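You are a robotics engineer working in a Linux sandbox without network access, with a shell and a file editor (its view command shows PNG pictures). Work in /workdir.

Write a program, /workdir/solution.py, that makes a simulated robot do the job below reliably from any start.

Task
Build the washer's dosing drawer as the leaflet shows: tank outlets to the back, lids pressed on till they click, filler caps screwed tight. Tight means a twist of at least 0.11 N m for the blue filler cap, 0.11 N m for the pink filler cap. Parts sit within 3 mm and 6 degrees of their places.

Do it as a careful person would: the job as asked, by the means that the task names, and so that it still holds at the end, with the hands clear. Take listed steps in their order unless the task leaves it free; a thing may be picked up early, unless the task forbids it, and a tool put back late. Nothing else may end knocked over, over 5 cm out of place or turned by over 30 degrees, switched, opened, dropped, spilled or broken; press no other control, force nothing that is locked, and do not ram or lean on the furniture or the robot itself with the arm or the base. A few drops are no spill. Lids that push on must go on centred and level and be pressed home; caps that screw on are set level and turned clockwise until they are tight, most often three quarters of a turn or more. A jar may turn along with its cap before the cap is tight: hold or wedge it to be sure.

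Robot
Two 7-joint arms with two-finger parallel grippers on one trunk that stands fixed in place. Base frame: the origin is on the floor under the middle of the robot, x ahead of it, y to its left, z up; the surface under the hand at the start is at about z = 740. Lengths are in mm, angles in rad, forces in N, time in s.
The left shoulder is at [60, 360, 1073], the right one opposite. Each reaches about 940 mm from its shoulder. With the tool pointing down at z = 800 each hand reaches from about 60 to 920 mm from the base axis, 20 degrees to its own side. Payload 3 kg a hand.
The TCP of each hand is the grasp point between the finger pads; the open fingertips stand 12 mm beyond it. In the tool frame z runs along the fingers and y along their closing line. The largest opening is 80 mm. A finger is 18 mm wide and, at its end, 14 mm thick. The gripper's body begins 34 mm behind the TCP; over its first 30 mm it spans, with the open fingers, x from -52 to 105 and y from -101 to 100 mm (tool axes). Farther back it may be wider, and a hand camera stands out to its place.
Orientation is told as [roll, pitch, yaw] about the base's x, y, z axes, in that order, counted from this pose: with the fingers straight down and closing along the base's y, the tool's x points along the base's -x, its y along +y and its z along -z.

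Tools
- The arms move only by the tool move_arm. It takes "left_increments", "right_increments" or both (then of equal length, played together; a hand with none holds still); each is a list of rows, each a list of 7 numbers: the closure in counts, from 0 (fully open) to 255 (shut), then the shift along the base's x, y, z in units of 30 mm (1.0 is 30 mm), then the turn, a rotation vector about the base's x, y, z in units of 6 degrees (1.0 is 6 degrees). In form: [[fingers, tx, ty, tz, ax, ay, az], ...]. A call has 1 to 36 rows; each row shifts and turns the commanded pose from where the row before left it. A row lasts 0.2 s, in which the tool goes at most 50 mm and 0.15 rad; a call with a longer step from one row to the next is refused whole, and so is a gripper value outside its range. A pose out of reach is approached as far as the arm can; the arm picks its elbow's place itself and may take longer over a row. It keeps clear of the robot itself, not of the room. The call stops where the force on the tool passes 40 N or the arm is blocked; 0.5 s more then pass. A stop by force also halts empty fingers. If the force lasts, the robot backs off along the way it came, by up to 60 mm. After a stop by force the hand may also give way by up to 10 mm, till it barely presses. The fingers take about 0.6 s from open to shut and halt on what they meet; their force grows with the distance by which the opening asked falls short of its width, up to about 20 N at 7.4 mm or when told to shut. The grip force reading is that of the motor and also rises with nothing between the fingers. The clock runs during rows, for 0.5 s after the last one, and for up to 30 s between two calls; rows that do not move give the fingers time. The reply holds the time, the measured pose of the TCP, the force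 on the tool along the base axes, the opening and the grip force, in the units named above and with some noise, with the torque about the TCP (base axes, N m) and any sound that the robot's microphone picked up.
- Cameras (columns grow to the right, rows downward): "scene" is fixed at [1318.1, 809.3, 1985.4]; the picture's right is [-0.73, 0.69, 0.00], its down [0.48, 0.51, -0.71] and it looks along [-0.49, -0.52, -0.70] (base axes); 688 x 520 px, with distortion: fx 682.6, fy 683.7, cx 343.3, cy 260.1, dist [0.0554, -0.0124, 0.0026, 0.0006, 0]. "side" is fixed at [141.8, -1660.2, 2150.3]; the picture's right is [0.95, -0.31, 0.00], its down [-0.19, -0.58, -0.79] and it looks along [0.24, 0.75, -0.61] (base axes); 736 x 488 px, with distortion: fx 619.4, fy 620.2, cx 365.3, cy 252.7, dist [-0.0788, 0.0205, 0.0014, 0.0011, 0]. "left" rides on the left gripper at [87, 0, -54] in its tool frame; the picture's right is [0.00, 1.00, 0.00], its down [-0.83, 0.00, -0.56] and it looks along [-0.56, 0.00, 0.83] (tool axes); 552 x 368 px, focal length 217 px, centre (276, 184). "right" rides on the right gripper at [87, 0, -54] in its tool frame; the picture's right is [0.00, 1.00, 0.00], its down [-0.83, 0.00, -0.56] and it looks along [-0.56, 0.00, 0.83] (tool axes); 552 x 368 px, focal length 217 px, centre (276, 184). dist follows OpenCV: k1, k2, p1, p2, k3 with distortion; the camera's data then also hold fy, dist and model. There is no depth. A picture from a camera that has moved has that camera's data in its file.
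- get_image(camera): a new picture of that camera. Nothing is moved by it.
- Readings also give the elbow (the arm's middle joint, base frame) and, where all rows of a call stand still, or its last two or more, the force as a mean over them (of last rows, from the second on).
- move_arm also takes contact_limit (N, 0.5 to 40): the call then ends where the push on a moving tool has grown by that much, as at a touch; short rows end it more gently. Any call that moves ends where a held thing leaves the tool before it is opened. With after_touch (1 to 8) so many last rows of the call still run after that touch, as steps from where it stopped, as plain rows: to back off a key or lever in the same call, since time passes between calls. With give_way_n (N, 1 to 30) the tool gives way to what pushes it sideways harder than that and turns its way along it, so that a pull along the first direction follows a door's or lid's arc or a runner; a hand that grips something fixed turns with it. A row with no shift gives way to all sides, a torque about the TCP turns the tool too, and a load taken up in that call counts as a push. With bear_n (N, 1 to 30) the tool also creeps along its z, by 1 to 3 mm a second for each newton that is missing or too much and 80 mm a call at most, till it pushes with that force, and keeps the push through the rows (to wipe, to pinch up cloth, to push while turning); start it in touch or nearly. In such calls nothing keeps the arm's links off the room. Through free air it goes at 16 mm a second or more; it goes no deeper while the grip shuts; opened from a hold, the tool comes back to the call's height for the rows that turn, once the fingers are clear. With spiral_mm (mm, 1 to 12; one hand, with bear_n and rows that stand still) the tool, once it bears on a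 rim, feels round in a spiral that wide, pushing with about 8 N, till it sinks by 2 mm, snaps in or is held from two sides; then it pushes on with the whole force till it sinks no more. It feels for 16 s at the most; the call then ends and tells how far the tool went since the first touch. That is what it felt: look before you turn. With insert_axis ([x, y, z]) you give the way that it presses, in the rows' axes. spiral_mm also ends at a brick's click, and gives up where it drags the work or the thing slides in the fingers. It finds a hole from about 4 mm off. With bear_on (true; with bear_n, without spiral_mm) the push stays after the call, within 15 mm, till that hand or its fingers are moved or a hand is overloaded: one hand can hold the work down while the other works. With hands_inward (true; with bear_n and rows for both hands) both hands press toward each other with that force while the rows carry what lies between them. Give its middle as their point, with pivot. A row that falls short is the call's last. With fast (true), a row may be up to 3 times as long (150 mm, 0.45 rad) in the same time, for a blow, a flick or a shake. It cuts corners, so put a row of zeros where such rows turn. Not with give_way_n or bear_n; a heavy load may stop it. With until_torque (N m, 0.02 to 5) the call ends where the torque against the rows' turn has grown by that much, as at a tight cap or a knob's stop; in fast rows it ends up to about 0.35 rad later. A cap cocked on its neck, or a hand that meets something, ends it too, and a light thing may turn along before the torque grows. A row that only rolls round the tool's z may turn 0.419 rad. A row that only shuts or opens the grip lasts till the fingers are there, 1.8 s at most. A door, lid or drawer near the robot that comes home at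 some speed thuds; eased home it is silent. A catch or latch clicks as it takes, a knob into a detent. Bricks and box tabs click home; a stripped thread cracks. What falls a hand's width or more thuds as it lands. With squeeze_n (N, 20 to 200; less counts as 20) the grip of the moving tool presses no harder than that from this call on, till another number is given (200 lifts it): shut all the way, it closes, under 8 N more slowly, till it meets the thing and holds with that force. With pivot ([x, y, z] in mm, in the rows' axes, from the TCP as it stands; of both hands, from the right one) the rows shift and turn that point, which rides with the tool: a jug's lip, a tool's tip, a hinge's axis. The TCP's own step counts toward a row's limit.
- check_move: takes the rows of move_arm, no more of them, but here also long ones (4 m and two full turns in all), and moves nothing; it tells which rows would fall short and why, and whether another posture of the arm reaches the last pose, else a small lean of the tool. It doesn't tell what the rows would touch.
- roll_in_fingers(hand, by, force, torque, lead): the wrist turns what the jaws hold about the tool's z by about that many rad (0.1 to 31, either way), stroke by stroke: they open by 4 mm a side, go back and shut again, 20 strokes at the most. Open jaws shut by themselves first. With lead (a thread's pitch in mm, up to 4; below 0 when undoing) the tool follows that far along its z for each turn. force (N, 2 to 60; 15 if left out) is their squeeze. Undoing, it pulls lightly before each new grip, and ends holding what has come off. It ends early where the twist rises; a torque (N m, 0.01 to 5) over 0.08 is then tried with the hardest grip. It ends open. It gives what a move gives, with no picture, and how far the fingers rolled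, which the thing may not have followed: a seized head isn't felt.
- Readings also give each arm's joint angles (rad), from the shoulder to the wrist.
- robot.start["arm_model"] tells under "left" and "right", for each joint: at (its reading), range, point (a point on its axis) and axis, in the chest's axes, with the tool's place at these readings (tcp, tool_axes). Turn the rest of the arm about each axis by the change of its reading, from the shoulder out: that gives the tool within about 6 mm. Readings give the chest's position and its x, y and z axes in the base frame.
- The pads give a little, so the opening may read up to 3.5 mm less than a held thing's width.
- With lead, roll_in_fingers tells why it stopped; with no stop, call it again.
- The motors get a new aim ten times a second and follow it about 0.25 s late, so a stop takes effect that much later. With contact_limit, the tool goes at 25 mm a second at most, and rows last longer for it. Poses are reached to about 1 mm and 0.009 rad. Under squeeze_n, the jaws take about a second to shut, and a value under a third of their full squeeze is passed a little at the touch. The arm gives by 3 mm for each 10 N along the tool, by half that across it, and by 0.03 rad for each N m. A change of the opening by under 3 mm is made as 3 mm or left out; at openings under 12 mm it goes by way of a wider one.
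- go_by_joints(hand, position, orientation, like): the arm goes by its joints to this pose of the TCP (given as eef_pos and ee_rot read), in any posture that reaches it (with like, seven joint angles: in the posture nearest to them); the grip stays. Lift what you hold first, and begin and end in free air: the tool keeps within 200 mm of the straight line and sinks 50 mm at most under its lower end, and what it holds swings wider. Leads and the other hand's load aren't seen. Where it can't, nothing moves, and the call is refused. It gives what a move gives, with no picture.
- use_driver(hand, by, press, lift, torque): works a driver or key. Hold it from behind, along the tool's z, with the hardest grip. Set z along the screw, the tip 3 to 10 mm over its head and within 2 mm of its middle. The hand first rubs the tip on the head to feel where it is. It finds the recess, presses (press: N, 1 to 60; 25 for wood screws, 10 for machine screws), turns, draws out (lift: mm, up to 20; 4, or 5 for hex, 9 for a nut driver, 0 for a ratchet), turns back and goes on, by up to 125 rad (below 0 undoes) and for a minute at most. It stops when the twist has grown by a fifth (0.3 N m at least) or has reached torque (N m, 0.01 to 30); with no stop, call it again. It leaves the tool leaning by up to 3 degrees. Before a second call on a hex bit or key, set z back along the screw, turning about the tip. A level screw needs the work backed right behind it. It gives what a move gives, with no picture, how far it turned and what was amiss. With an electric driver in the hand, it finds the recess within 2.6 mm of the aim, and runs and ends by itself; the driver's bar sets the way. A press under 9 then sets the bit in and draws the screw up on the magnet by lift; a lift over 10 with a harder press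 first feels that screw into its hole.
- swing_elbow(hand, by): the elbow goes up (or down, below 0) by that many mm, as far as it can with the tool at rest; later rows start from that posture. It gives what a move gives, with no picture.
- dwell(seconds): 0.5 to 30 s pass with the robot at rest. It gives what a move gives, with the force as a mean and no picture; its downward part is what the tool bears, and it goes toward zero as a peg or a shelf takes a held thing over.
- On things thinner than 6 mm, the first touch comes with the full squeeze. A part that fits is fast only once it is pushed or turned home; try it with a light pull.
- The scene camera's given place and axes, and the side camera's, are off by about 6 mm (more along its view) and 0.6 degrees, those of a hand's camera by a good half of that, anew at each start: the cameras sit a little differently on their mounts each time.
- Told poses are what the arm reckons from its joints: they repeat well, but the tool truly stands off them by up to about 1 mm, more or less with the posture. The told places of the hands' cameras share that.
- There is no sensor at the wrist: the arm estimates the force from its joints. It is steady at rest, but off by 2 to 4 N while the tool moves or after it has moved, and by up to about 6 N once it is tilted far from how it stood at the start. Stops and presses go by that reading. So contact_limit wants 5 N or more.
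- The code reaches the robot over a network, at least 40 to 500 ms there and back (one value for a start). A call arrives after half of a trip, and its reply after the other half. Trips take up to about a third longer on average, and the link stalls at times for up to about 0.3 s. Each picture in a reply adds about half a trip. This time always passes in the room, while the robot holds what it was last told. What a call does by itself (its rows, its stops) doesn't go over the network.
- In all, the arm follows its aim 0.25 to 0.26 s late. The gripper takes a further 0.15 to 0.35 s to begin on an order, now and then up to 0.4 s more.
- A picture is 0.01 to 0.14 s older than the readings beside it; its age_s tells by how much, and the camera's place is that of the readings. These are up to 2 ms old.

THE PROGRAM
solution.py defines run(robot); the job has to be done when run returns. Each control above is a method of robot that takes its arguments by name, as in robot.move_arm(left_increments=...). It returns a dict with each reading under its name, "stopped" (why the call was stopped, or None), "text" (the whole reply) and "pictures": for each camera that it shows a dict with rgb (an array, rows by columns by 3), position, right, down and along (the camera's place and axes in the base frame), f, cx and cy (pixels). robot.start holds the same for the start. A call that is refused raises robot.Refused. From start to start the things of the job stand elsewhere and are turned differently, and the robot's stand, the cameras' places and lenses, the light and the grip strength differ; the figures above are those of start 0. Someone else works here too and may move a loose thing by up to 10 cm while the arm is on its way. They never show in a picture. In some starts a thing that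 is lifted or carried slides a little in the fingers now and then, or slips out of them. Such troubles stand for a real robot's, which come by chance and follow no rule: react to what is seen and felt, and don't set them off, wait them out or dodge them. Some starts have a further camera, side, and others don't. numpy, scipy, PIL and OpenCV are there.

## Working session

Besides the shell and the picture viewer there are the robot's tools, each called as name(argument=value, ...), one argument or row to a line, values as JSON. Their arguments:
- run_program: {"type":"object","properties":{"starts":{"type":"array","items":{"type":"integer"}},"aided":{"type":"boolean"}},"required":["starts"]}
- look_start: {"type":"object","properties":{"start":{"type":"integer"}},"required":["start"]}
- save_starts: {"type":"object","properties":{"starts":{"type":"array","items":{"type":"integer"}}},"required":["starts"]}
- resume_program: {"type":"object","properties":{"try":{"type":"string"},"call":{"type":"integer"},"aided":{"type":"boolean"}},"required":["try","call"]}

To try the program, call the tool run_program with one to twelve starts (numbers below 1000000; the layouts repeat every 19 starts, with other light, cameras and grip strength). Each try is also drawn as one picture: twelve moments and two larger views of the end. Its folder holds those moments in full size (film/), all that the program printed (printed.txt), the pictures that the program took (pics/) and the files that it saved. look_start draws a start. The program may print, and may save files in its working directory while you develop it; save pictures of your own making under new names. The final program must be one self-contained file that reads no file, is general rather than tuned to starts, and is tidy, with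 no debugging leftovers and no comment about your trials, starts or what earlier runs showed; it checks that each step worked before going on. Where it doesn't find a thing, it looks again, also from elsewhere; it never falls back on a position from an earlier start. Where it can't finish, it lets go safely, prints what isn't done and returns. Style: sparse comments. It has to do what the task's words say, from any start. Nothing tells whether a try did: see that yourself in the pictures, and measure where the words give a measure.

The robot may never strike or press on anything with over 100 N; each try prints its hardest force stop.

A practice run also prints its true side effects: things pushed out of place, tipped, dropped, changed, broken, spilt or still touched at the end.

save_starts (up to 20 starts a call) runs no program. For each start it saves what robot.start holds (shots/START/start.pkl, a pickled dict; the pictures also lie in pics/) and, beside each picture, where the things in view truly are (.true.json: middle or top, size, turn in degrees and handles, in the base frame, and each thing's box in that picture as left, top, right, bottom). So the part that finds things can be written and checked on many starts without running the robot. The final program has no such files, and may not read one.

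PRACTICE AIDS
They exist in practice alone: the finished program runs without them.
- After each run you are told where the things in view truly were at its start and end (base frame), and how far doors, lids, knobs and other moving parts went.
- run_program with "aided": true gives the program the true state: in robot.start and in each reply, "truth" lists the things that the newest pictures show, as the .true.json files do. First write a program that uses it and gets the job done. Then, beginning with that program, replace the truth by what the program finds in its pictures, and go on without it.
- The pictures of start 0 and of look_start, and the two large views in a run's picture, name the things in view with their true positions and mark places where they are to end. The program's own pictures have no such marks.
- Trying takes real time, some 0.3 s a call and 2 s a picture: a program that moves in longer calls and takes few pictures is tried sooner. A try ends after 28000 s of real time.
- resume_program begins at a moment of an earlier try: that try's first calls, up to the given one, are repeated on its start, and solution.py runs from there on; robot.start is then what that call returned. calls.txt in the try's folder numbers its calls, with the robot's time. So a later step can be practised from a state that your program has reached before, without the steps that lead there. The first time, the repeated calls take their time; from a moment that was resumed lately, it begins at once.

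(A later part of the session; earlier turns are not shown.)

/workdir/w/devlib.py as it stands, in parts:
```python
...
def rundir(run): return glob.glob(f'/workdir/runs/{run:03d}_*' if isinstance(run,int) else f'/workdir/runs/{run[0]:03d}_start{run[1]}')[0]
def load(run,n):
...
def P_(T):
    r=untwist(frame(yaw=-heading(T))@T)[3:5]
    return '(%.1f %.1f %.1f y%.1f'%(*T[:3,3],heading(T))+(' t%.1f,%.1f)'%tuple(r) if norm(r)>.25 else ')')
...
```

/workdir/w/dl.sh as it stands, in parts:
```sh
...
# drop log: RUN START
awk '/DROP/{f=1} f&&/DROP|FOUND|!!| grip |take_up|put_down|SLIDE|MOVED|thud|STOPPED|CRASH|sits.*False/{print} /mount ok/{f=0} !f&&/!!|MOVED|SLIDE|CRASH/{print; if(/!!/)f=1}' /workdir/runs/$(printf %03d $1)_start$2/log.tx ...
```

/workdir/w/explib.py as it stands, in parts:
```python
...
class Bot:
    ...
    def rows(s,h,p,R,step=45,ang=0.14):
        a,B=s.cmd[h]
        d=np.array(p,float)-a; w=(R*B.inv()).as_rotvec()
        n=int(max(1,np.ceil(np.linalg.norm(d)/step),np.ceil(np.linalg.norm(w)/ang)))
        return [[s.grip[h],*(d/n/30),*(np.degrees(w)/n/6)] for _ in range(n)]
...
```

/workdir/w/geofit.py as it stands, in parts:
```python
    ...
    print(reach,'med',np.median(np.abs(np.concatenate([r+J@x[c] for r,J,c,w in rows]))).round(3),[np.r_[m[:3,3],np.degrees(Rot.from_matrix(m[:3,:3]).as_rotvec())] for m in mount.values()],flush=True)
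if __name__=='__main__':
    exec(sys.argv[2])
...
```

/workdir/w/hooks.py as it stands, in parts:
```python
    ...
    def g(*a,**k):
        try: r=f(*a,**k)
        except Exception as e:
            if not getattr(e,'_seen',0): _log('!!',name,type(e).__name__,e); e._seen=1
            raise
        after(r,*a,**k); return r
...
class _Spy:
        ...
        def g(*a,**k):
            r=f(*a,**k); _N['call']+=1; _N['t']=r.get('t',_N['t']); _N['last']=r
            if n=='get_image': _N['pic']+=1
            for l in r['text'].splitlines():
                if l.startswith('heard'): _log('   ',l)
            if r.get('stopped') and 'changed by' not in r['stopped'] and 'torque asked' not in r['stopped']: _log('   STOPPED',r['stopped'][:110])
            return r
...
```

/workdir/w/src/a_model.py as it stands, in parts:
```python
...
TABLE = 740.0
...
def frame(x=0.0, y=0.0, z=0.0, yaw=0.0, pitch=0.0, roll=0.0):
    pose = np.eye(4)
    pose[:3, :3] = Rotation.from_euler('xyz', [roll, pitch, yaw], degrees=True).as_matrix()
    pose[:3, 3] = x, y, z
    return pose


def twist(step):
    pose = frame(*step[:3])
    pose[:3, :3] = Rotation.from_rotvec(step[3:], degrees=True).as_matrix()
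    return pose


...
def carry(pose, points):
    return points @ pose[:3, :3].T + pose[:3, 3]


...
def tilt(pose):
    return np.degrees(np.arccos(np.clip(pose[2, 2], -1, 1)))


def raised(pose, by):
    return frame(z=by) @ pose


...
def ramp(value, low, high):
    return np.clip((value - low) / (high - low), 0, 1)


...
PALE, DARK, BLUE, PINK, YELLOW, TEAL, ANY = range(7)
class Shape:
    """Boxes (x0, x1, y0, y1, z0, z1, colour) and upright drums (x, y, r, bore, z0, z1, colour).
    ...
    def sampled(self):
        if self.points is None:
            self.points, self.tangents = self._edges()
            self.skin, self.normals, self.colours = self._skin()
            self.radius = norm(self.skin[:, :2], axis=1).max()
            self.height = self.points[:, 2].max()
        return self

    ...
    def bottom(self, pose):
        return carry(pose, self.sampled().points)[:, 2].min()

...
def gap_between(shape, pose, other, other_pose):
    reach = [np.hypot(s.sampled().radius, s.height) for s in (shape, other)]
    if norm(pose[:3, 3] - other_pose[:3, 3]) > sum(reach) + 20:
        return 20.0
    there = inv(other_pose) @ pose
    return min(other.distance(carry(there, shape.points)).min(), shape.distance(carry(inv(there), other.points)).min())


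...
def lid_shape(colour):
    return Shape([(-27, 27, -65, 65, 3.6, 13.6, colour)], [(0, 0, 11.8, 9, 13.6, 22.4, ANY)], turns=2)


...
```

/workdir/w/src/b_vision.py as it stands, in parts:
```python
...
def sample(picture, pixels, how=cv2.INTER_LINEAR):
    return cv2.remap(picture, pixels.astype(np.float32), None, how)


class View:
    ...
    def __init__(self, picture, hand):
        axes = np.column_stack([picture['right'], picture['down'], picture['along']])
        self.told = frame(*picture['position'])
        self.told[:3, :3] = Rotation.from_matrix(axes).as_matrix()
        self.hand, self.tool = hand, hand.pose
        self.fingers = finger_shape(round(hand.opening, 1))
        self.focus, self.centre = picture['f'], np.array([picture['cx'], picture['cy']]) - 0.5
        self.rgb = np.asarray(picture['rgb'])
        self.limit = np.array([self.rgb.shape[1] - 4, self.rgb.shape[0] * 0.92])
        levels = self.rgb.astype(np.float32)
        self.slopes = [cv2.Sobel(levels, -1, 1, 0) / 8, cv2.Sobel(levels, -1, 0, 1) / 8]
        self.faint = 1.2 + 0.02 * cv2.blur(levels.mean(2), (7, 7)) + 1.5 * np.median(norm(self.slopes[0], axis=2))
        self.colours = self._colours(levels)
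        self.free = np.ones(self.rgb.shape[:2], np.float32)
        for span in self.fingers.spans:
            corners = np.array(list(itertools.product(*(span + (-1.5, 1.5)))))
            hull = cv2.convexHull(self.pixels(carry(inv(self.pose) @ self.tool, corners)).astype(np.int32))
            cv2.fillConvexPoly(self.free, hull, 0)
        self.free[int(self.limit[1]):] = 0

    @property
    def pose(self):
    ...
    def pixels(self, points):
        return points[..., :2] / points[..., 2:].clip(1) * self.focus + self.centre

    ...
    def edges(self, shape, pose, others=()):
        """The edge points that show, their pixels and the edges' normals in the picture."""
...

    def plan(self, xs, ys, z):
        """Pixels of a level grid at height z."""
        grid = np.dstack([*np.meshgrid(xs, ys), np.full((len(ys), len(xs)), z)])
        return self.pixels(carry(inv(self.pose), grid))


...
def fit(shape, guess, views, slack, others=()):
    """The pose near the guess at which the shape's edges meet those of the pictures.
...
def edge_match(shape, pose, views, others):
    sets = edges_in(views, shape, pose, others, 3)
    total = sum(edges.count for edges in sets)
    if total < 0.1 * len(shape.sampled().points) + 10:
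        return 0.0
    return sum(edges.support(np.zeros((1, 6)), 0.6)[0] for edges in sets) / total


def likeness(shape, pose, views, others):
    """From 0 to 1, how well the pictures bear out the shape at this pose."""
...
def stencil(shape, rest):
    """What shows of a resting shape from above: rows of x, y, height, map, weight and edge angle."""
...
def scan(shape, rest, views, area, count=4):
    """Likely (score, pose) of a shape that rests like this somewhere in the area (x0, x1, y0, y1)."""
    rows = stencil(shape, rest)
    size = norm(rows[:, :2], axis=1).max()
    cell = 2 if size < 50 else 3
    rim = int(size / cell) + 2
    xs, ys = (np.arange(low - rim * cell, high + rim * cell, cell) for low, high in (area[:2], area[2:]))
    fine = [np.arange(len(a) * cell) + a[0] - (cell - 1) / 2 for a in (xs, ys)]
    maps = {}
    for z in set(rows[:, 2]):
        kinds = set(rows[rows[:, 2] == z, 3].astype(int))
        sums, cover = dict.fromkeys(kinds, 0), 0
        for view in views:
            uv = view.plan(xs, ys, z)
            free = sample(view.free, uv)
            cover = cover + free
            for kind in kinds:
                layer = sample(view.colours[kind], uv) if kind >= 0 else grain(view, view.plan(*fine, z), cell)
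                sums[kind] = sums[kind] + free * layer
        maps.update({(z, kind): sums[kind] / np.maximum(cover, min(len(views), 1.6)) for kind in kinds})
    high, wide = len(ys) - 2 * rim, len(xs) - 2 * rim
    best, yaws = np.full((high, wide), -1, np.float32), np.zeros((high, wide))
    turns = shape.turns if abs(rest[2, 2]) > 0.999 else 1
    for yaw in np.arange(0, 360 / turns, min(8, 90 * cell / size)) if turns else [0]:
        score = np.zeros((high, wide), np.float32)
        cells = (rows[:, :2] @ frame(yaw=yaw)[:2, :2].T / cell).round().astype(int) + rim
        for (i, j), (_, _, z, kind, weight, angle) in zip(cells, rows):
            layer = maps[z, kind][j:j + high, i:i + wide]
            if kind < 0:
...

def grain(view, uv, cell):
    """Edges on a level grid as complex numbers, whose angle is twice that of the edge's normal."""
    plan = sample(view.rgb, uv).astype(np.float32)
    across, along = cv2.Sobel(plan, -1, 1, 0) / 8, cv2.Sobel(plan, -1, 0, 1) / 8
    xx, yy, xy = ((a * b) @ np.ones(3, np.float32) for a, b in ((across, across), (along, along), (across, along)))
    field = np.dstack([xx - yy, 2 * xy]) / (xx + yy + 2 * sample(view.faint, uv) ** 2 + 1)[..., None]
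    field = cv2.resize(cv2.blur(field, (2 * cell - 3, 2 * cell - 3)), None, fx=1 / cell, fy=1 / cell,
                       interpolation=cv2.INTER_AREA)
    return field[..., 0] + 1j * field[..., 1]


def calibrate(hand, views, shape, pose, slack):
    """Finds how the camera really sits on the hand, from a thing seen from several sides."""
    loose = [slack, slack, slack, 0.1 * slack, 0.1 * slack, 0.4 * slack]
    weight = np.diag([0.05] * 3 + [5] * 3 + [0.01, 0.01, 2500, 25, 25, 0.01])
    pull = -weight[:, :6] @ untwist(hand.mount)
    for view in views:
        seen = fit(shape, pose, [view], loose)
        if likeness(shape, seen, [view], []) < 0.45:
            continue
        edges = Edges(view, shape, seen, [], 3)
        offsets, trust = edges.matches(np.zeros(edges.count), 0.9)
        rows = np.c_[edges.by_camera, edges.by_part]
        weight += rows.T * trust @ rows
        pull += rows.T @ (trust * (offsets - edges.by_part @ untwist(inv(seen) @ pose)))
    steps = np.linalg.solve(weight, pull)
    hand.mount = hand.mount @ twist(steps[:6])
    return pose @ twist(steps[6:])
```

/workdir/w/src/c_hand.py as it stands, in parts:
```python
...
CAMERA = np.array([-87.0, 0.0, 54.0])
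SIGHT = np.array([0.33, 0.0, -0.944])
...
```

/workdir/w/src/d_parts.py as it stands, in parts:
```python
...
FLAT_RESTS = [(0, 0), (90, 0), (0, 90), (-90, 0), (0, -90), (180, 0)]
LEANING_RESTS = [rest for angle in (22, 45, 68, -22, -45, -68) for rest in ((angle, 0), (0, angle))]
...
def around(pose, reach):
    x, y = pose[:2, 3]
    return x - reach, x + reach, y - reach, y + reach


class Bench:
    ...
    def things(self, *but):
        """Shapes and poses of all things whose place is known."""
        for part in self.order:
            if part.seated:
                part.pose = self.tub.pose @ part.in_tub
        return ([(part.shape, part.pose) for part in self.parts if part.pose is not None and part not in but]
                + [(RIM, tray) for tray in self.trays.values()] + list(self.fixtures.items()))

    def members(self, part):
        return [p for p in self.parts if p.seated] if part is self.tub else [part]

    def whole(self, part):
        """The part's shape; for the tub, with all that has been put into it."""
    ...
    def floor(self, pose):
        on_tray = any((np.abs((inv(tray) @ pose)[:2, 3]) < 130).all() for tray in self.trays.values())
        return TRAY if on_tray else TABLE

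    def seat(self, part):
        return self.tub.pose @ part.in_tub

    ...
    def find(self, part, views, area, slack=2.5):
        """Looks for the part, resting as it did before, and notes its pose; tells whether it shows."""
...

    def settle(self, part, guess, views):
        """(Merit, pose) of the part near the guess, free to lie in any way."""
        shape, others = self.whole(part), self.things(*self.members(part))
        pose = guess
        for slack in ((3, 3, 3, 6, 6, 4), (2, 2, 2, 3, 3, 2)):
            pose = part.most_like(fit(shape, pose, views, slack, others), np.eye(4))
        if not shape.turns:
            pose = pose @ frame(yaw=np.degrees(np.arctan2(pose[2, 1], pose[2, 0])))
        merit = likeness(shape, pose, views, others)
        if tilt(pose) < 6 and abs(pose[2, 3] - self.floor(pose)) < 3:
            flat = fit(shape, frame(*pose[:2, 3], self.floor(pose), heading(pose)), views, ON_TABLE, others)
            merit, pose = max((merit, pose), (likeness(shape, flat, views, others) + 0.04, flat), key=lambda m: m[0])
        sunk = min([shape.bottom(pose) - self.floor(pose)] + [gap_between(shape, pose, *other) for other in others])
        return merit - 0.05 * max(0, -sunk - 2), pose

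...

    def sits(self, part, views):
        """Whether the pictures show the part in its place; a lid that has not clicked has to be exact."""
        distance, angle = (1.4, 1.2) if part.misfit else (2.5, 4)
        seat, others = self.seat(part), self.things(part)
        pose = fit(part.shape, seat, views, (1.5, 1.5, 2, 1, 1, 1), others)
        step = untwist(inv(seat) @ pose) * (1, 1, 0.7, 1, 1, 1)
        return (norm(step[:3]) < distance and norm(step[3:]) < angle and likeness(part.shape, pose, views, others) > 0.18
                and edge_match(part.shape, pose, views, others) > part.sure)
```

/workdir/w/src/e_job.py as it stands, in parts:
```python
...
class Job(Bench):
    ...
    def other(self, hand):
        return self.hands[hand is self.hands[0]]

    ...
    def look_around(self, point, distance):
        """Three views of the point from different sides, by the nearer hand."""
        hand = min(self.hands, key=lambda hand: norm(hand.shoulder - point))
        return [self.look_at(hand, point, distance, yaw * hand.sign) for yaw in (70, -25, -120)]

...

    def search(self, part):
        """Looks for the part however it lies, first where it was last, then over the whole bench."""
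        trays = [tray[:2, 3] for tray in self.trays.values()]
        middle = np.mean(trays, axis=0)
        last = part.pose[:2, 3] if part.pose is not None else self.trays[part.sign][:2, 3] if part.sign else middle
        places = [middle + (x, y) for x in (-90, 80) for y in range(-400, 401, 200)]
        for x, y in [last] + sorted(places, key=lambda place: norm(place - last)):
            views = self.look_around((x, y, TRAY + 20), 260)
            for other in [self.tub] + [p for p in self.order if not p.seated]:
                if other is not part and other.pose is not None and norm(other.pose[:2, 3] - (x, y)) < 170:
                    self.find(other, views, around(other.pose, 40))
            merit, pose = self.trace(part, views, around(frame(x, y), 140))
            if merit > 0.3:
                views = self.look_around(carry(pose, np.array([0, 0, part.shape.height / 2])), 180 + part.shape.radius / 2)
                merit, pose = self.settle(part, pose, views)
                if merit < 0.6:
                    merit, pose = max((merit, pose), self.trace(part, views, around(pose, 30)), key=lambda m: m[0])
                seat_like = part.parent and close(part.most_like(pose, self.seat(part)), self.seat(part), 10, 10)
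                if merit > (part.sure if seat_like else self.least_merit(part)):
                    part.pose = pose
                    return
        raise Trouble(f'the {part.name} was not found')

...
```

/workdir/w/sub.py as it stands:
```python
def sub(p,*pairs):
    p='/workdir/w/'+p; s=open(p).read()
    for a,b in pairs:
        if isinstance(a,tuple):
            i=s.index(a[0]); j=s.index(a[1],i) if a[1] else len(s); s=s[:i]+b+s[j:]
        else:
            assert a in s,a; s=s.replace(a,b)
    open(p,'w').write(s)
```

View /workdir/w/a.png

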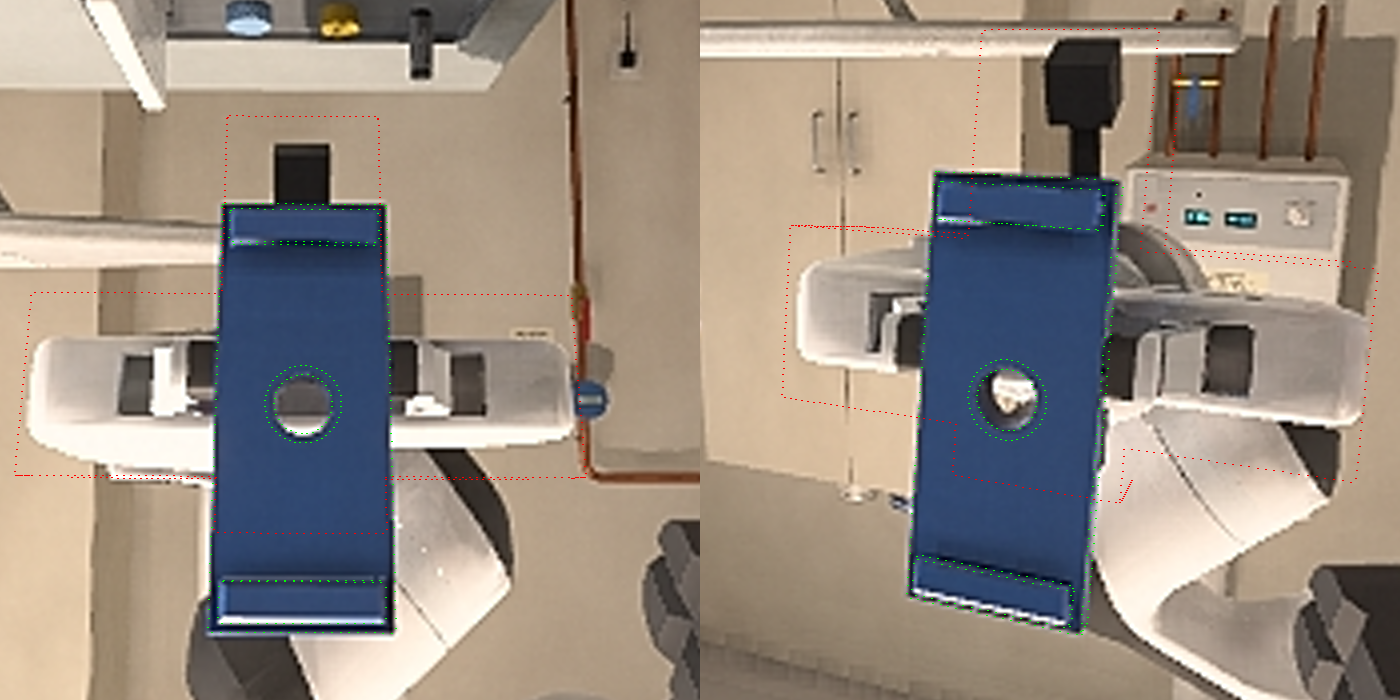

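```bash
cd /workdir/w; export OMP_NUM_THREADS=1; cp -r src src_v25; python3 - <<'E'
exec(open('/workdir/w/sub.py').read())
sub('src/a_model.py',("    return Shape([(-27, 27, -65, 65, 3.6, 13.6, colour)], [(0, 0, 11.8, 9, 13.6, 22.4, ANY)], turns=2)",
"""    return Shape([(-27, 27, -65, 65, 3.6, 13.6, colour), (-24, 24, 51, 62, 0, 3.6, ANY), (-24, 24, -62, -51, 0, 3.6, ANY)],
                 [(0, 0, 11.8, 9, 13.6, 22.4, ANY), (0, 0, 9, 0, 3.5, 5, ANY)], turns=2)"""))
sub('src/b_vision.py',
("        self.free[int(self.limit[1]):] = 0\n","        self.free[int(self.limit[1]):] = 0\n        self.layers = {}\n"),
('''    def plan(self, xs, ys, z):
        """Pixels of a level grid at height z."""
        grid = np.dstack([*np.meshgrid(xs, ys), np.full((len(ys), len(xs)), z)])
        return self.pixels(carry(inv(self.pose), grid))
''','''    def discount(self, things):
        """Makes the edges that these things account for count less."""
        known = np.zeros_like(self.faint)
        for thing in things:
            for u, v in self.edges(*thing, [other for other in things if other is not thing])[1].round():
                cv2.circle(known, (int(u), int(v)), 2, 1, -1)
        steepness = cv2.dilate(np.hypot(*(norm(slope, axis=2) for slope in self.slopes)), np.ones((3, 3)))
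        self.faint = np.maximum(self.faint, 1.3 * known * steepness)

    def plan(self, xs, ys, z):
        """Pixels of a level grid at height z."""
        grid = np.dstack([*np.meshgrid(xs, ys), np.full((len(ys), len(xs)), z)])
        return self.pixels(carry(inv(self.pose), grid))

    def layer(self, xs, ys, z, kind):
        """A colour's map, or below zero that of the edges, on a level grid; and where it is valid."""
        key = (xs[0], ys[0], len(xs), len(ys), round(z, 1), kind)
        if key not in self.layers:
            uv = self.plan(xs, ys, z)
            free = sample(self.free, uv)
            self.layers[key] = free * (sample(self.colours[kind], uv) if kind >= 0 else self.grain(xs, ys, z)), free
        return self.layers[key]

    def grain(self, xs, ys, z):
        """Edges on a level grid as complex numbers, whose angle is twice that of the edge's normal."""
        cell = round(xs[1] - xs[0])
        uv = self.plan(*(np.arange(len(a) * cell) + a[0] - (cell - 1) / 2 for a in (xs, ys)), z)
        plan = sample(self.rgb, uv).astype(np.float32)
        across, along = cv2.Sobel(plan, -1, 1, 0) / 8, cv2.Sobel(plan, -1, 0, 1) / 8
        xx, yy, xy = ((a * b) @ np.ones(3, np.float32) for a, b in ((across, across), (along, along), (across, along)))
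        field = np.dstack([xx - yy, 2 * xy]) / (xx + yy + 2 * sample(self.faint, uv) ** 2 + 1)[..., None]
        field = cv2.resize(cv2.blur(field, (2 * cell - 3, 2 * cell - 3)), None, fx=1 / cell, fy=1 / cell,
                           interpolation=cv2.INTER_AREA)
        return field[..., 0] + 1j * field[..., 1]
'''),
(("def grain(view, uv, cell):","def calibrate("),""),
(("    rim = int(size / cell) + 2\n","    high, wide = len(ys)"),'''    rim = int(np.hypot(shape.radius, shape.height) / cell) + 2
    xs, ys = (np.arange(low - rim * cell, high + rim * cell, cell) for low, high in (area[:2], area[2:]))
    maps = {}
    for z, kind in {(z, int(kind)) for z, kind in rows[:, 2:4]}:
        total, cover = (sum(layers) for layers in zip(*(view.layer(xs, ys, z, kind) for view in views)))
        maps[z, kind] = total / np.maximum(cover, min(len(views), 1.6))
'''),
("    rows = stencil(shape, rest)\n    size =","    rows = stencil(shape.sampled(), rest)\n    size ="),
("    hand.mount = hand.mount @ twist(steps[:6])\n","    hand.mount = hand.mount @ twist(steps[:6])\n    for view in views:\n        view.layers.clear()\n"))
sub('src/d_parts.py',
(("        sunk = min([shape.bottom(pose)","    def sits("),'''        gap = min([shape.bottom(pose) - self.floor(pose)] + [gap_between(shape, pose, *other) for other in others])
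        shown, unhidden = (sum(len(view.edges(shape, pose, things)[0]) for view in views) for things in (others, []))
        return merit * ramp(shown / (unhidden + 1), 0, 0.5) - 0.05 * max(0, abs(gap) - 2.5), pose

    def trace(self, part, views, area):
        """(Merit, pose) of the likeliest way in which the part may have come to lie in the area."""
        shape, others = self.whole(part), self.things(*self.members(part))
        levels = {TABLE + 2} | {8 * round(other.top(pose) / 8) for other, pose in others}
        rests = part.rests(FLAT_RESTS + LEANING_RESTS)
        if part is self.tub:
            levels, rests = [TABLE], rests[:1]
        expected = [self.settle(part, pose, views) for pose in (part.pose, part.parent and self.seat(part)) if pose is not None]
        found = [(0, None)] + [(merit + 0.05, pose) for merit, pose in expected]
        for rest in rests:
            if max(merit for merit, _ in found) > 0.6:
                break
            top = stencil(shape, rest)[:, 2].max()
            guesses = [guess for level in levels
                       for guess in scan(shape, raised(rest, 4 * round((level + top) / 4) - top), views, area, 3)]
            poses = (pose for _, pose in sorted(guesses, key=lambda guess: -guess[0]))
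            free = (pose for pose in poses if all(gap_between(shape, pose, *other) > -6 for other in others))
            for pose in itertools.islice(free, 3):
                found.append(self.settle(part, pose, views))
                if shape.turns == 1 or tilt(rest) > 10 and len(part.flips) == 1:
                    middle = frame(*carry(pose, np.array([0, 0, shape.height / 2])))
                    found.append(self.settle(part, middle @ frame(yaw=180) @ inv(middle) @ pose, views))
        return max(found, key=lambda result: result[0])

'''),
("                and edge_match(part.shape, pose, views, others) > part.sure)","                and (part.fast or edge_match(part.shape, pose, views, others) > part.sure))"))
sub('src/e_job.py',
("""            merit, pose = self.trace(part, views, around(frame(x, y), 140))
            if merit > 0.3:
                views = self.look_around(carry(pose, np.array([0, 0, part.shape.height / 2])), 180 + part.shape.radius / 2)
""","""            merit, pose = self.trace(part, self.discounted(views, part), around(frame(x, y), 140))
            if merit > 0.27:
                views = self.look_around(carry(pose, np.array([0, 0, part.shape.height / 2])), 180 + part.shape.radius / 2)
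                self.discounted(views, part)
"""),
("    def search(self, part):",'''    def discounted(self, views, part):
        for view in views:
            view.layers.clear()
            view.discount(self.things(*self.members(part)))
        return views

    def search(self, part):'''))
E
cat > /tmp/r9.py <<'E'
exec(open('/workdir/w/devlib.py').read())
import re,sys
def sets(run):
    for l in open(rundir(run)+'/log.txt'):
        if ' trace ' in l:
            m=re.search(r'trace (.*?) (-?\d\.\d\d) (\(.*\)) \[(\d+), (\d+), (\d+)\]',l)
            yield m.group(1),m.group(2),m.group(3),[int(x) for x in m.groups()[3:]]
if __name__=='__main__':
  for run in eval(sys.argv[1]):
    seen={}
    for name,mer,ps,ns in sets(run):
        seen[name]=seen.get(name,0)+1
        if seen[name]>(2 if 'front' in name else 4): continue
        L=[load(run,n) for n in ns]; J=L[-1][0]; views=[l[2] for l in L]; part=[p for p in J.parts if p.name==name][0]
        c=np.mean([carry(v.tool,CAMERA+(v.tool[2,3]+54-764)/.944*SIGHT) for v in views],0)
        J.find(J.tub,views,around(J.tub.pose,40))
        t=time.time(); m,p=J.trace(part,J.discounted(views,part),around(frame(*c[:2]),140))
        print(run[1],ns[0],name[-14:],'old',mer,ps,'new %.2f'%m,p is not None and P_(p),'%.0fs'%(time.time()-t),flush=True)
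E
(python3 /tmp/r9.py "[(25,0),(25,1)]" > /tmp/o1 2>&1 &  python3 /tmp/r9.py "[(25,2)]" > /tmp/o2 2>&1; wait); cat /tmp/o1 /tmp/o2
```

```text
0 19 gel flap old 0.82 (538.6 -36.2 765.8 y-84.4 t-14.8,-41.3) new 0.33 (540.0 -20.8 754.2 y85.8 t10.1,-7.8) 11s
0 40  the blue tank old 0.62 (574.9 357.8 744.0 y168.5) new 0.62 (574.9 357.9 744.0 y18.9) 1s
0 53  the blue tank old 0.64 (539.1 255.8 751.5 y85.0 t-0.0,-87.6) new 0.59 (539.1 255.8 750.4 y85.1 t0.0,-86.7) 9s
0 69  the pink tank old 0.73 (527.4 -103.9 804.6 y14.2 t0.0,-0.8) new 0.51 (527.5 -104.0 804.5 y-0.9 t-0.0,-1.0) 6s
0 93 lue filler cap old 0.69 (607.0 252.2 744.0 y121.0) new 0.70 (607.0 252.2 744.0 y-68.0) 1s
0 105 ink filler cap old 0.68 (574.7 -155.6 740.0 y70.4) new 0.67 (574.6 -155.6 740.0 y64.5) 1s
1 19 gel flap old 0.69 (800.8 -176.9 744.0 y-84.3) new 0.59 (800.8 -176.9 744.0 y-84.3) 12s
1 40  the blue tank old 0.59 (675.3 332.6 758.4 y70.3 t-0.0,-1.5) new 0.50 (675.4 332.7 758.3 y57.2 t0.0,-1.9) 5s
1 52  the blue tank old 0.56 (709.2 93.0 747.1 y65.1 t0.0,-1.1) new 0.22 (708.7 92.6 747.1 y66.2 t0.0,-0.5) 8s
1 55  the blue tank old 0.51 (707.2 90.1 748.2 y-130.2 t-0.0,-3.3) new 0.28 (708.5 91.6 748.1 y-130.0 t0.0,-0.9) 8s
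1 59  the blue tank old 0.60 (707.4 88.1 747.5 y-105.3 t-0.0,-5.1) new 0.26 (707.4 88.6 747.4 y-106.3 t-0.0,-4.5) 8s
1 62  the blue tank old 0.50 (711.1 91.7 748.0 y-19.4 t-0.0,-2.3) new 0.27 (707.4 90.3 748.2 y-130.0 t0.0,-3.2) 8s
1 80 pink lid old 0.70 (699.2 -282.3 744.0 y-82.9) new 0.70 (699.2 -282.3 744.0 y-82.9) 3s
1 92 lue filler cap old 0.68 (697.1 169.5 740.0 y-62.1) new 0.67 (697.0 169.5 740.0 y-92.0) 1s
1 95 lue filler cap old 0.70 (696.9 170.2 754.0 y133.0 t-0.0,-177.9) new 0.70 (696.9 170.2 754.0 y127.1 t0.0,-178.2) 3s
1 104 lue filler cap old 0.66 (673.7 93.1 818.7 y-1.6 t-0.0,-0.5) new 0.59 (673.8 93.1 818.8 y-16.6 t0.0,-2.3) 7s
2 19 gel flap old 0.79 (802.0 -207.2 745.0 y87.4 t-1.2,0.5) new 0.68 (802.0 -207.1 745.0 y87.4 t-1.2,0.3) 2s
2 56 blue lid old 0.73 (660.7 157.3 745.9 y-87.9 t-1.7,13.8) new 0.58 (660.7 157.3 746.0 y-87.8 t-1.6,13.8) 30s
2 62 blue lid old 0.68 (652.4 90.8 799.9 y26.6 t152.1,92.9) new 0.55 (660.3 157.8 746.8 y-87.7 t-1.9,14.1) 30s
2 65 blue lid old 0.72 (652.1 90.6 791.6 y-49.9 t-63.3,-167.3) new 0.66 (660.7 158.0 747.1 y-87.8 t-2.2,14.2) 1s
2 69 blue lid old 0.66 (660.5 158.1 746.5 y-87.9 t-2.0,13.7) new 0.54 (660.5 158.2 746.7 y-87.8 t-2.0,13.9) 31s
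2 81 ink filler cap old 0.61 (735.1 -294.4 744.0 y75.9) new 0.60 (735.1 -294.4 744.0 y50.9) 1s
2 84 ink filler cap old 0.54 (734.8 -294.2 744.0 y29.2) new 0.54 (734.8 -294.2 744.0 y-153.1) 9s
2 91 ink filler cap old 0.56 (648.9 -28.8 818.2 y154.5 t-0.0,-1.5) new 0.54 (648.9 -28.9 818.3 y171.1 t0.0,-1.5) 7s
2 94 ink filler cap old 0.62 (651.3 -54.8 782.6 y-92.4 t0.0,-71.0) new 0.54 (648.8 -28.5 818.5 y72.2 t-0.0,-1.5) 7s
2 105 drawer front old 0.53 (739.9 223.6 759.8 y-91.6 t-89.3,2.0) new 0.53 (739.9 223.6 759.7 y-91.6 t-89.3,2.0) 61s
2 108 drawer front old 0.40 (740.1 224.6 760.0 y-91.4 t-90.7,2.2) new 0.41 (740.1 224.7 760.0 y-91.4 t-90.7,2.2) 62s
2 151 pink lid old 0.68 (648.5 -29.1 817.7 y61.0 t-43.4,174.0) new 0.35 (648.7 -28.9 800.4 y89.1 t0.1,-0.6) 32s
2 154 pink lid old 0.59 (649.0 -28.9 817.8 y-70.8 t176.8,-31.2) new 0.31 (648.6 -28.9 800.4 y89.1) 31s
```

```bash
cd /workdir/w; export OMP_NUM_THREADS=1; cat > /tmp/r10.py <<'E'
exec(open('/tmp/r9.py').read().split("if __name__")[0])
def TP(s):
    m=re.search(r'\(([-\d.]+) ([-\d.]+) ([-\d.]+) y([-\d.]+)(?: t([-\d.]+),([-\d.]+))?\)',s); g=[float(x or 0) for x in m.groups()]
    return frame(*g[:4])@twist([0,0,0,g[4],g[5],0])
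for run,n0 in (((25,0),19),((25,2),105),((25,2),108)):
    for name,mer,ps,ns in sets(run):
        if ns[0]!=n0: continue
        L=[load(run,n) for n in ns]; J=L[-1][0]; views=[l[2] for l in L]; part=[p for p in J.parts if p.name==name][0]
        T=TP(ps); J.discounted(views,part); oth=J.things(part); m,p=J.settle(part,T,views)
        print(name,'%.2f'%m,P_(p),'edge %.2f like %.2f'%(edge_match(part.shape,p,views,oth),likeness(part.shape,p,views,oth)),[round(float(gap_between(part.shape,p,*o)),1) for o in oth],part.shape.bottom(p))
# presence test
res={}
for run in ((25,0),(25,1),(25,2),(24,12)):
    for i,(name,mer,ps,ns) in enumerate(sets(run)):
        if i>14: break
        L=[load(run,n) for n in ns]; J=L[-1][0]; views=[l[2] for l in L]
        c=np.mean([carry(v.tool,CAMERA+(v.tool[2,3]+54-764)/.944*SIGHT) for v in views],0)
        if not J.find(J.tub,views,around(J.tub.pose,40)): continue
        for p in J.order:
            if p.name==name or not p.parent.seated or norm(J.seat(p)[:2,3]-c[:2])>110 or any(q.seated and q.parent is (p if p in J.lids+J.tanks else p.parent) and (q in J.lids+J.caps) and q is not p for q in J.order): continue
            oth=J.things(p); T=fit(p.shape,J.seat(p),views,(1.5,1.5,2,1,1,1),oth)
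            res.setdefault((p.name.split(' of')[0].split()[-1],bool(p.seated)),[]).append('%.2f%s'%(likeness(p.shape,T,views,oth),'+' if J.sits(p,views) else ''))
for k in sorted(res): print(k,' '.join(res[k]))
E
python3 /tmp/r10.py
```

```text
gel flap 0.58 (538.6 -36.2 765.7 y-84.4 t-14.8,-41.2) edge 0.58 like 0.58 [-1.4, 20.0, 20.0, 20.0, 20.0, 20.0, 20.0, 20.0, 20.0, 20.0, 20.0, 20.0, 20.0, 20.0, 20.0] 746.1660678539455
drawer front 0.52 (740.0 223.7 759.6 y-91.7 t-89.2,1.9) edge 0.59 like 0.59 [13.9, 20.0, 19.0, 20.0, 20.0, 50.0, 20.0, 20.0, 8.5, 20.0, 20.0, 20.0, 0.4, 20.0, 20.0] 740.1885978474102
drawer front 0.36 (739.2 223.9 759.6 y-90.1 t-88.9,3.4) edge 0.48 like 0.48 [14.1, 20.0, 19.3, 20.0, 20.0, 50.2, 20.0, 20.0, 20.3, 20.0, 20.0, 20.0, -0.2, 20.0, 20.0] 739.1745961593693
('flap', True) 0.61+ 0.73+ 0.55+ 0.70+ 0.67+ 0.58+ 0.66+ 0.53+ 0.64+ 0.62+ 0.61+ 0.67+ 0.85+ 0.60+ 0.64+
('float', False) 0.02 0.02
('float', True) 0.63+ 0.65+ 0.60+ 0.66+ 0.72 0.65 0.63+ 0.00 0.77+ 0.48+
('front', False) 0.23 0.19 0.23 0.22 0.19 0.14
('lid', False) 0.37 0.38 0.33 0.36 0.30 0.27 0.34 0.37 0.19
('lid', True) 0.73+ 0.75+ 0.67+ 0.85+ 0.73+ 0.72+ 0.48 0.41
('tank', False) 0.15 0.22
('tank', True) 0.77+ 0.67+ 0.68+ 0.74+ 0.75+ 0.76+ 0.63+ 0.74+ 0.73+ 0.73+ 0.61+ 0.61+ 0.65+
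('tube', False) 0.16 0.11 0.08
('tube', True) 0.43+ 0.43+ 0.57+ 0.49+
```

```bash
cd /workdir/w; export OMP_NUM_THREADS=1; cat > /tmp/r11.py <<'E'
exec(open('/tmp/r9.py').read().split("if __name__")[0])
run=(25,0); ns=[19,20,21]
L=[load(run,n) for n in ns]; J=L[-1][0]; views=[l[2] for l in L]; part=J.flap
J.discounted(views,part)
_s=J.settle
def st(part,g,v):
    r=_s(part,g,v); print(P_(g@frame(z=24)),'%.2f'%r[0],P_(r[1]@frame(z=24))); return r
J.settle=st
J.trace(part,views,around(frame(540,-18),140))
E
python3 /tmp/r11.py
```

```text
(540.8 -19.2 830.0 y89.8) -0.79 (541.1 -26.4 832.0 y88.8 t-4.1,-4.8)
(541.0 -18.7 768.0 y-90.2) 0.29 (544.0 -25.1 777.8 y85.6 t9.9,-8.8)
(546.0 -20.0 768.0 y91.4) 0.18 (546.6 -20.7 774.2 y86.6 t2.9,1.7)
(546.0 -20.0 776.0 y91.4) 0.27 (543.7 -25.5 778.0 y87.6 t9.9,-3.5)
(548.0 -32.0 776.0 y85.3) 0.26 (543.9 -27.7 776.7 y87.5 t9.0,1.4)
(546.0 -24.0 770.5 y90.0 t-0.0,90.0) 0.28 (548.0 -31.6 775.7 y86.0 t1.0,76.3)
(547.9 -24.0 770.5 y-90.1 t-0.0,90.0) 0.32 (548.4 -30.3 772.2 y85.2 t-1.9,81.8)
(546.9 -12.2 770.5 y97.5 t-0.0,90.0) 0.29 (552.3 -14.2 771.8 y-69.1 t6.7,83.8)
(538.0 -12.6 773.0 y-93.4 t90.0,0.0) 0.12 (538.8 -16.5 776.3 y89.8 t-86.3,-0.3)
(545.4 -14.9 765.0 y126.0 t90.0,0.0) 0.15 (549.3 -13.6 761.2 y-48.5 t82.4,-0.3)
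(548.9 -23.4 757.0 y-127.4 t90.0,-0.0) 0.15 (550.7 -21.0 758.4 y56.3 t-87.2,5.7)
(516.8 -24.1 802.7 y11.9 t-0.0,22.0) -0.18 (516.5 -11.5 800.3 y13.0 t-16.9,20.9)
(516.8 -26.1 794.7 y11.9 t-0.0,22.0) -0.12 (527.9 -30.8 793.0 y9.6 t0.0,26.6)
(430.9 117.2 802.7 y7.9 t0.0,22.0) -0.82 (431.7 116.4 803.3 y9.1 t-0.5,17.1)
(535.0 -24.4 764.6 y87.2 t22.0,0.0) 0.21 (544.4 -23.3 768.8 y85.8 t19.8,0.9)
(555.0 -25.5 764.6 y-93.2 t22.0,-0.0) 0.08 (552.9 -30.8 769.4 y84.2 t-15.4,-8.6)
(553.0 -14.3 764.6 y-88.0 t22.0,-0.0) 0.15 (545.5 -16.5 758.7 y-87.6 t34.6,2.5)
(552.0 -23.0 778.2 y0.0 t0.0,45.0) 0.12 (555.1 -26.8 781.4 y0.8 t-1.7,40.8)
(519.0 -26.0 814.2 y0.0 t0.0,45.0) -0.56 (517.6 -14.9 811.6 y-0.0 t-10.7,55.3)
(519.0 -29.0 806.2 y0.0 t0.0,45.0) -0.36 (518.3 -21.7 809.4 y3.4 t-19.4,42.3)
(449.0 120.1 796.9 y90.3 t45.0,-0.0) -0.80 (450.3 114.6 793.0 y-89.7 t-50.0,1.7)
(447.0 -158.3 760.9 y-89.0 t45.0,0.0) 0.05 (447.6 -153.3 762.3 y-88.3 t47.8,-2.3)
(481.0 119.7 788.9 y-89.0 t45.0,0.0) -0.55 (484.9 128.9 796.9 y-89.0 t40.8,-6.3)
(516.1 -32.7 787.7 y-170.5 t-0.0,68.0) 0.03 (519.1 -46.8 790.8 y17.1 t4.6,-66.1)
(513.1 -29.7 795.7 y-170.5 t-0.0,68.0) 0.09 (521.6 -21.9 790.0 y8.0 t-10.5,-67.6)
(513.4 -25.5 803.7 y-165.7 t-0.0,68.0) 0.04 (514.2 -11.3 801.7 y11.6 t-9.1,-72.9)
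(557.8 -24.7 752.2 y-93.4 t68.0,0.0) 0.24 (558.4 -28.1 747.6 y89.0 t-75.1,0.0)
(536.8 -18.7 772.2 y-93.4 t68.0,0.0) 0.12 (536.3 -19.4 769.4 y-88.1 t69.2,-2.2)
(555.2 -12.5 752.2 y-78.3 t68.0,0.0) 0.20 (556.2 -13.7 752.1 y-85.9 t67.7,0.2)
```

```bash
cd /workdir/w; export OMP_NUM_THREADS=1; python3 - <<'E'
exec(open('/workdir/w/sub.py').read())
sub('src/d_parts.py',
("        gap = min([shape.bottom(pose) - self.floor(pose)] + [gap_between(shape, pose, *other) for other in others])\n",""),
("- 0.05 * max(0, abs(gap) - 2.5), pose","- 0.05 * max(0, abs(self.footing(shape, pose, others)) - 2.5), pose"),
("    def settle(self",'''    def footing(self, shape, pose, others):
        """Gap between the shape and the nearest thing that could bear it; below zero if sunk into one."""
        bottom = shape.bottom(pose)
        return min([bottom - np.clip(bottom, TABLE, self.floor(pose))] + [gap_between(shape, pose, *other) for other in others])

    def settle(self'''),
("""            free = (pose for pose in poses if all(gap_between(shape, pose, *other) > -6 for other in others))
            for pose in itertools.islice(free, 3):""","""            borne = (pose for pose in poses if abs(self.footing(shape, pose, others)) < 6.5)
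            for pose in itertools.islice(borne, 4):"""),
("- top), views, area, 3)]","- top), views, area, 5)]"))
E
python3 /tmp/r11.py | awk '{print}' | sort -k5 | grep "45.0\|22.0" 
```

```text
(548.0 -22.0 784.0 y91.4) 0.26 (544.4 -26.3 781.2 y87.0 t9.9,-3.6)
(516.8 -26.1 794.7 y11.9 t-0.0,22.0) -0.12 (527.9 -30.8 793.0 y9.6 t0.0,26.6)
(523.0 -26.4 774.7 y-2.8 t-0.0,22.0) 0.04 (519.2 -39.2 772.4 y-9.1 t17.6,19.0)
(540.2 -34.0 774.7 y-62.4 t-0.0,22.0) 0.04 (529.1 -40.4 771.0 y-56.6 t9.0,19.5)
(518.4 -27.7 778.2 y14.8 t-0.0,45.0) 0.05 (524.6 -43.9 777.0 y13.8 t14.1,46.4)
(518.5 -24.9 786.7 y19.8 t0.0,22.0) 0.07 (523.7 -12.8 786.7 y22.9 t-12.3,28.0)
(515.0 -32.3 798.2 y19.7 t0.0,45.0) 0.05 (525.0 -47.7 797.4 y14.0 t9.8,49.0)
(552.0 -23.0 778.2 y0.0 t0.0,45.0) 0.12 (555.1 -26.8 781.4 y0.8 t-1.7,40.8)
(545.7 -21.9 778.2 y-84.2 t0.0,45.0) 0.40 (541.2 -20.2 775.4 y85.1 t15.7,-47.9)
(555.0 -25.5 764.6 y-93.2 t22.0,-0.0) 0.08 (552.9 -30.8 769.4 y84.2 t-15.4,-8.6)
(553.0 -14.3 764.6 y-88.0 t22.0,-0.0) 0.15 (545.5 -16.5 758.7 y-87.6 t34.6,2.5)
(555.0 -20.3 776.6 y-88.0 t22.0,-0.0) 0.15 (553.4 -14.5 777.0 y89.6 t-11.9,9.0)
(535.0 -24.4 764.6 y87.2 t22.0,0.0) 0.21 (544.4 -23.3 768.8 y85.8 t19.8,0.9)
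(535.7 -20.9 796.9 y-73.2 t45.0,-0.0) 0.16 (535.1 -20.8 790.4 y-73.9 t52.7,1.6)
(537.5 -21.8 788.9 y-77.2 t45.0,-0.0) 0.16 (535.2 -20.9 789.7 y-73.8 t52.7,1.6)
(481.0 105.7 788.9 y-89.0 t45.0,0.0) 0.04 (483.2 105.3 792.1 y88.7 t-37.1,-2.2)
(447.0 -158.3 760.9 y-89.0 t45.0,0.0) 0.05 (447.6 -153.3 762.3 y-88.3 t47.8,-2.3)
(555.7 -17.9 745.0 y-117.7 t90.0,-0.0) 0.19 (560.2 -12.5 747.9 y53.0 t88.7,3.0)
```

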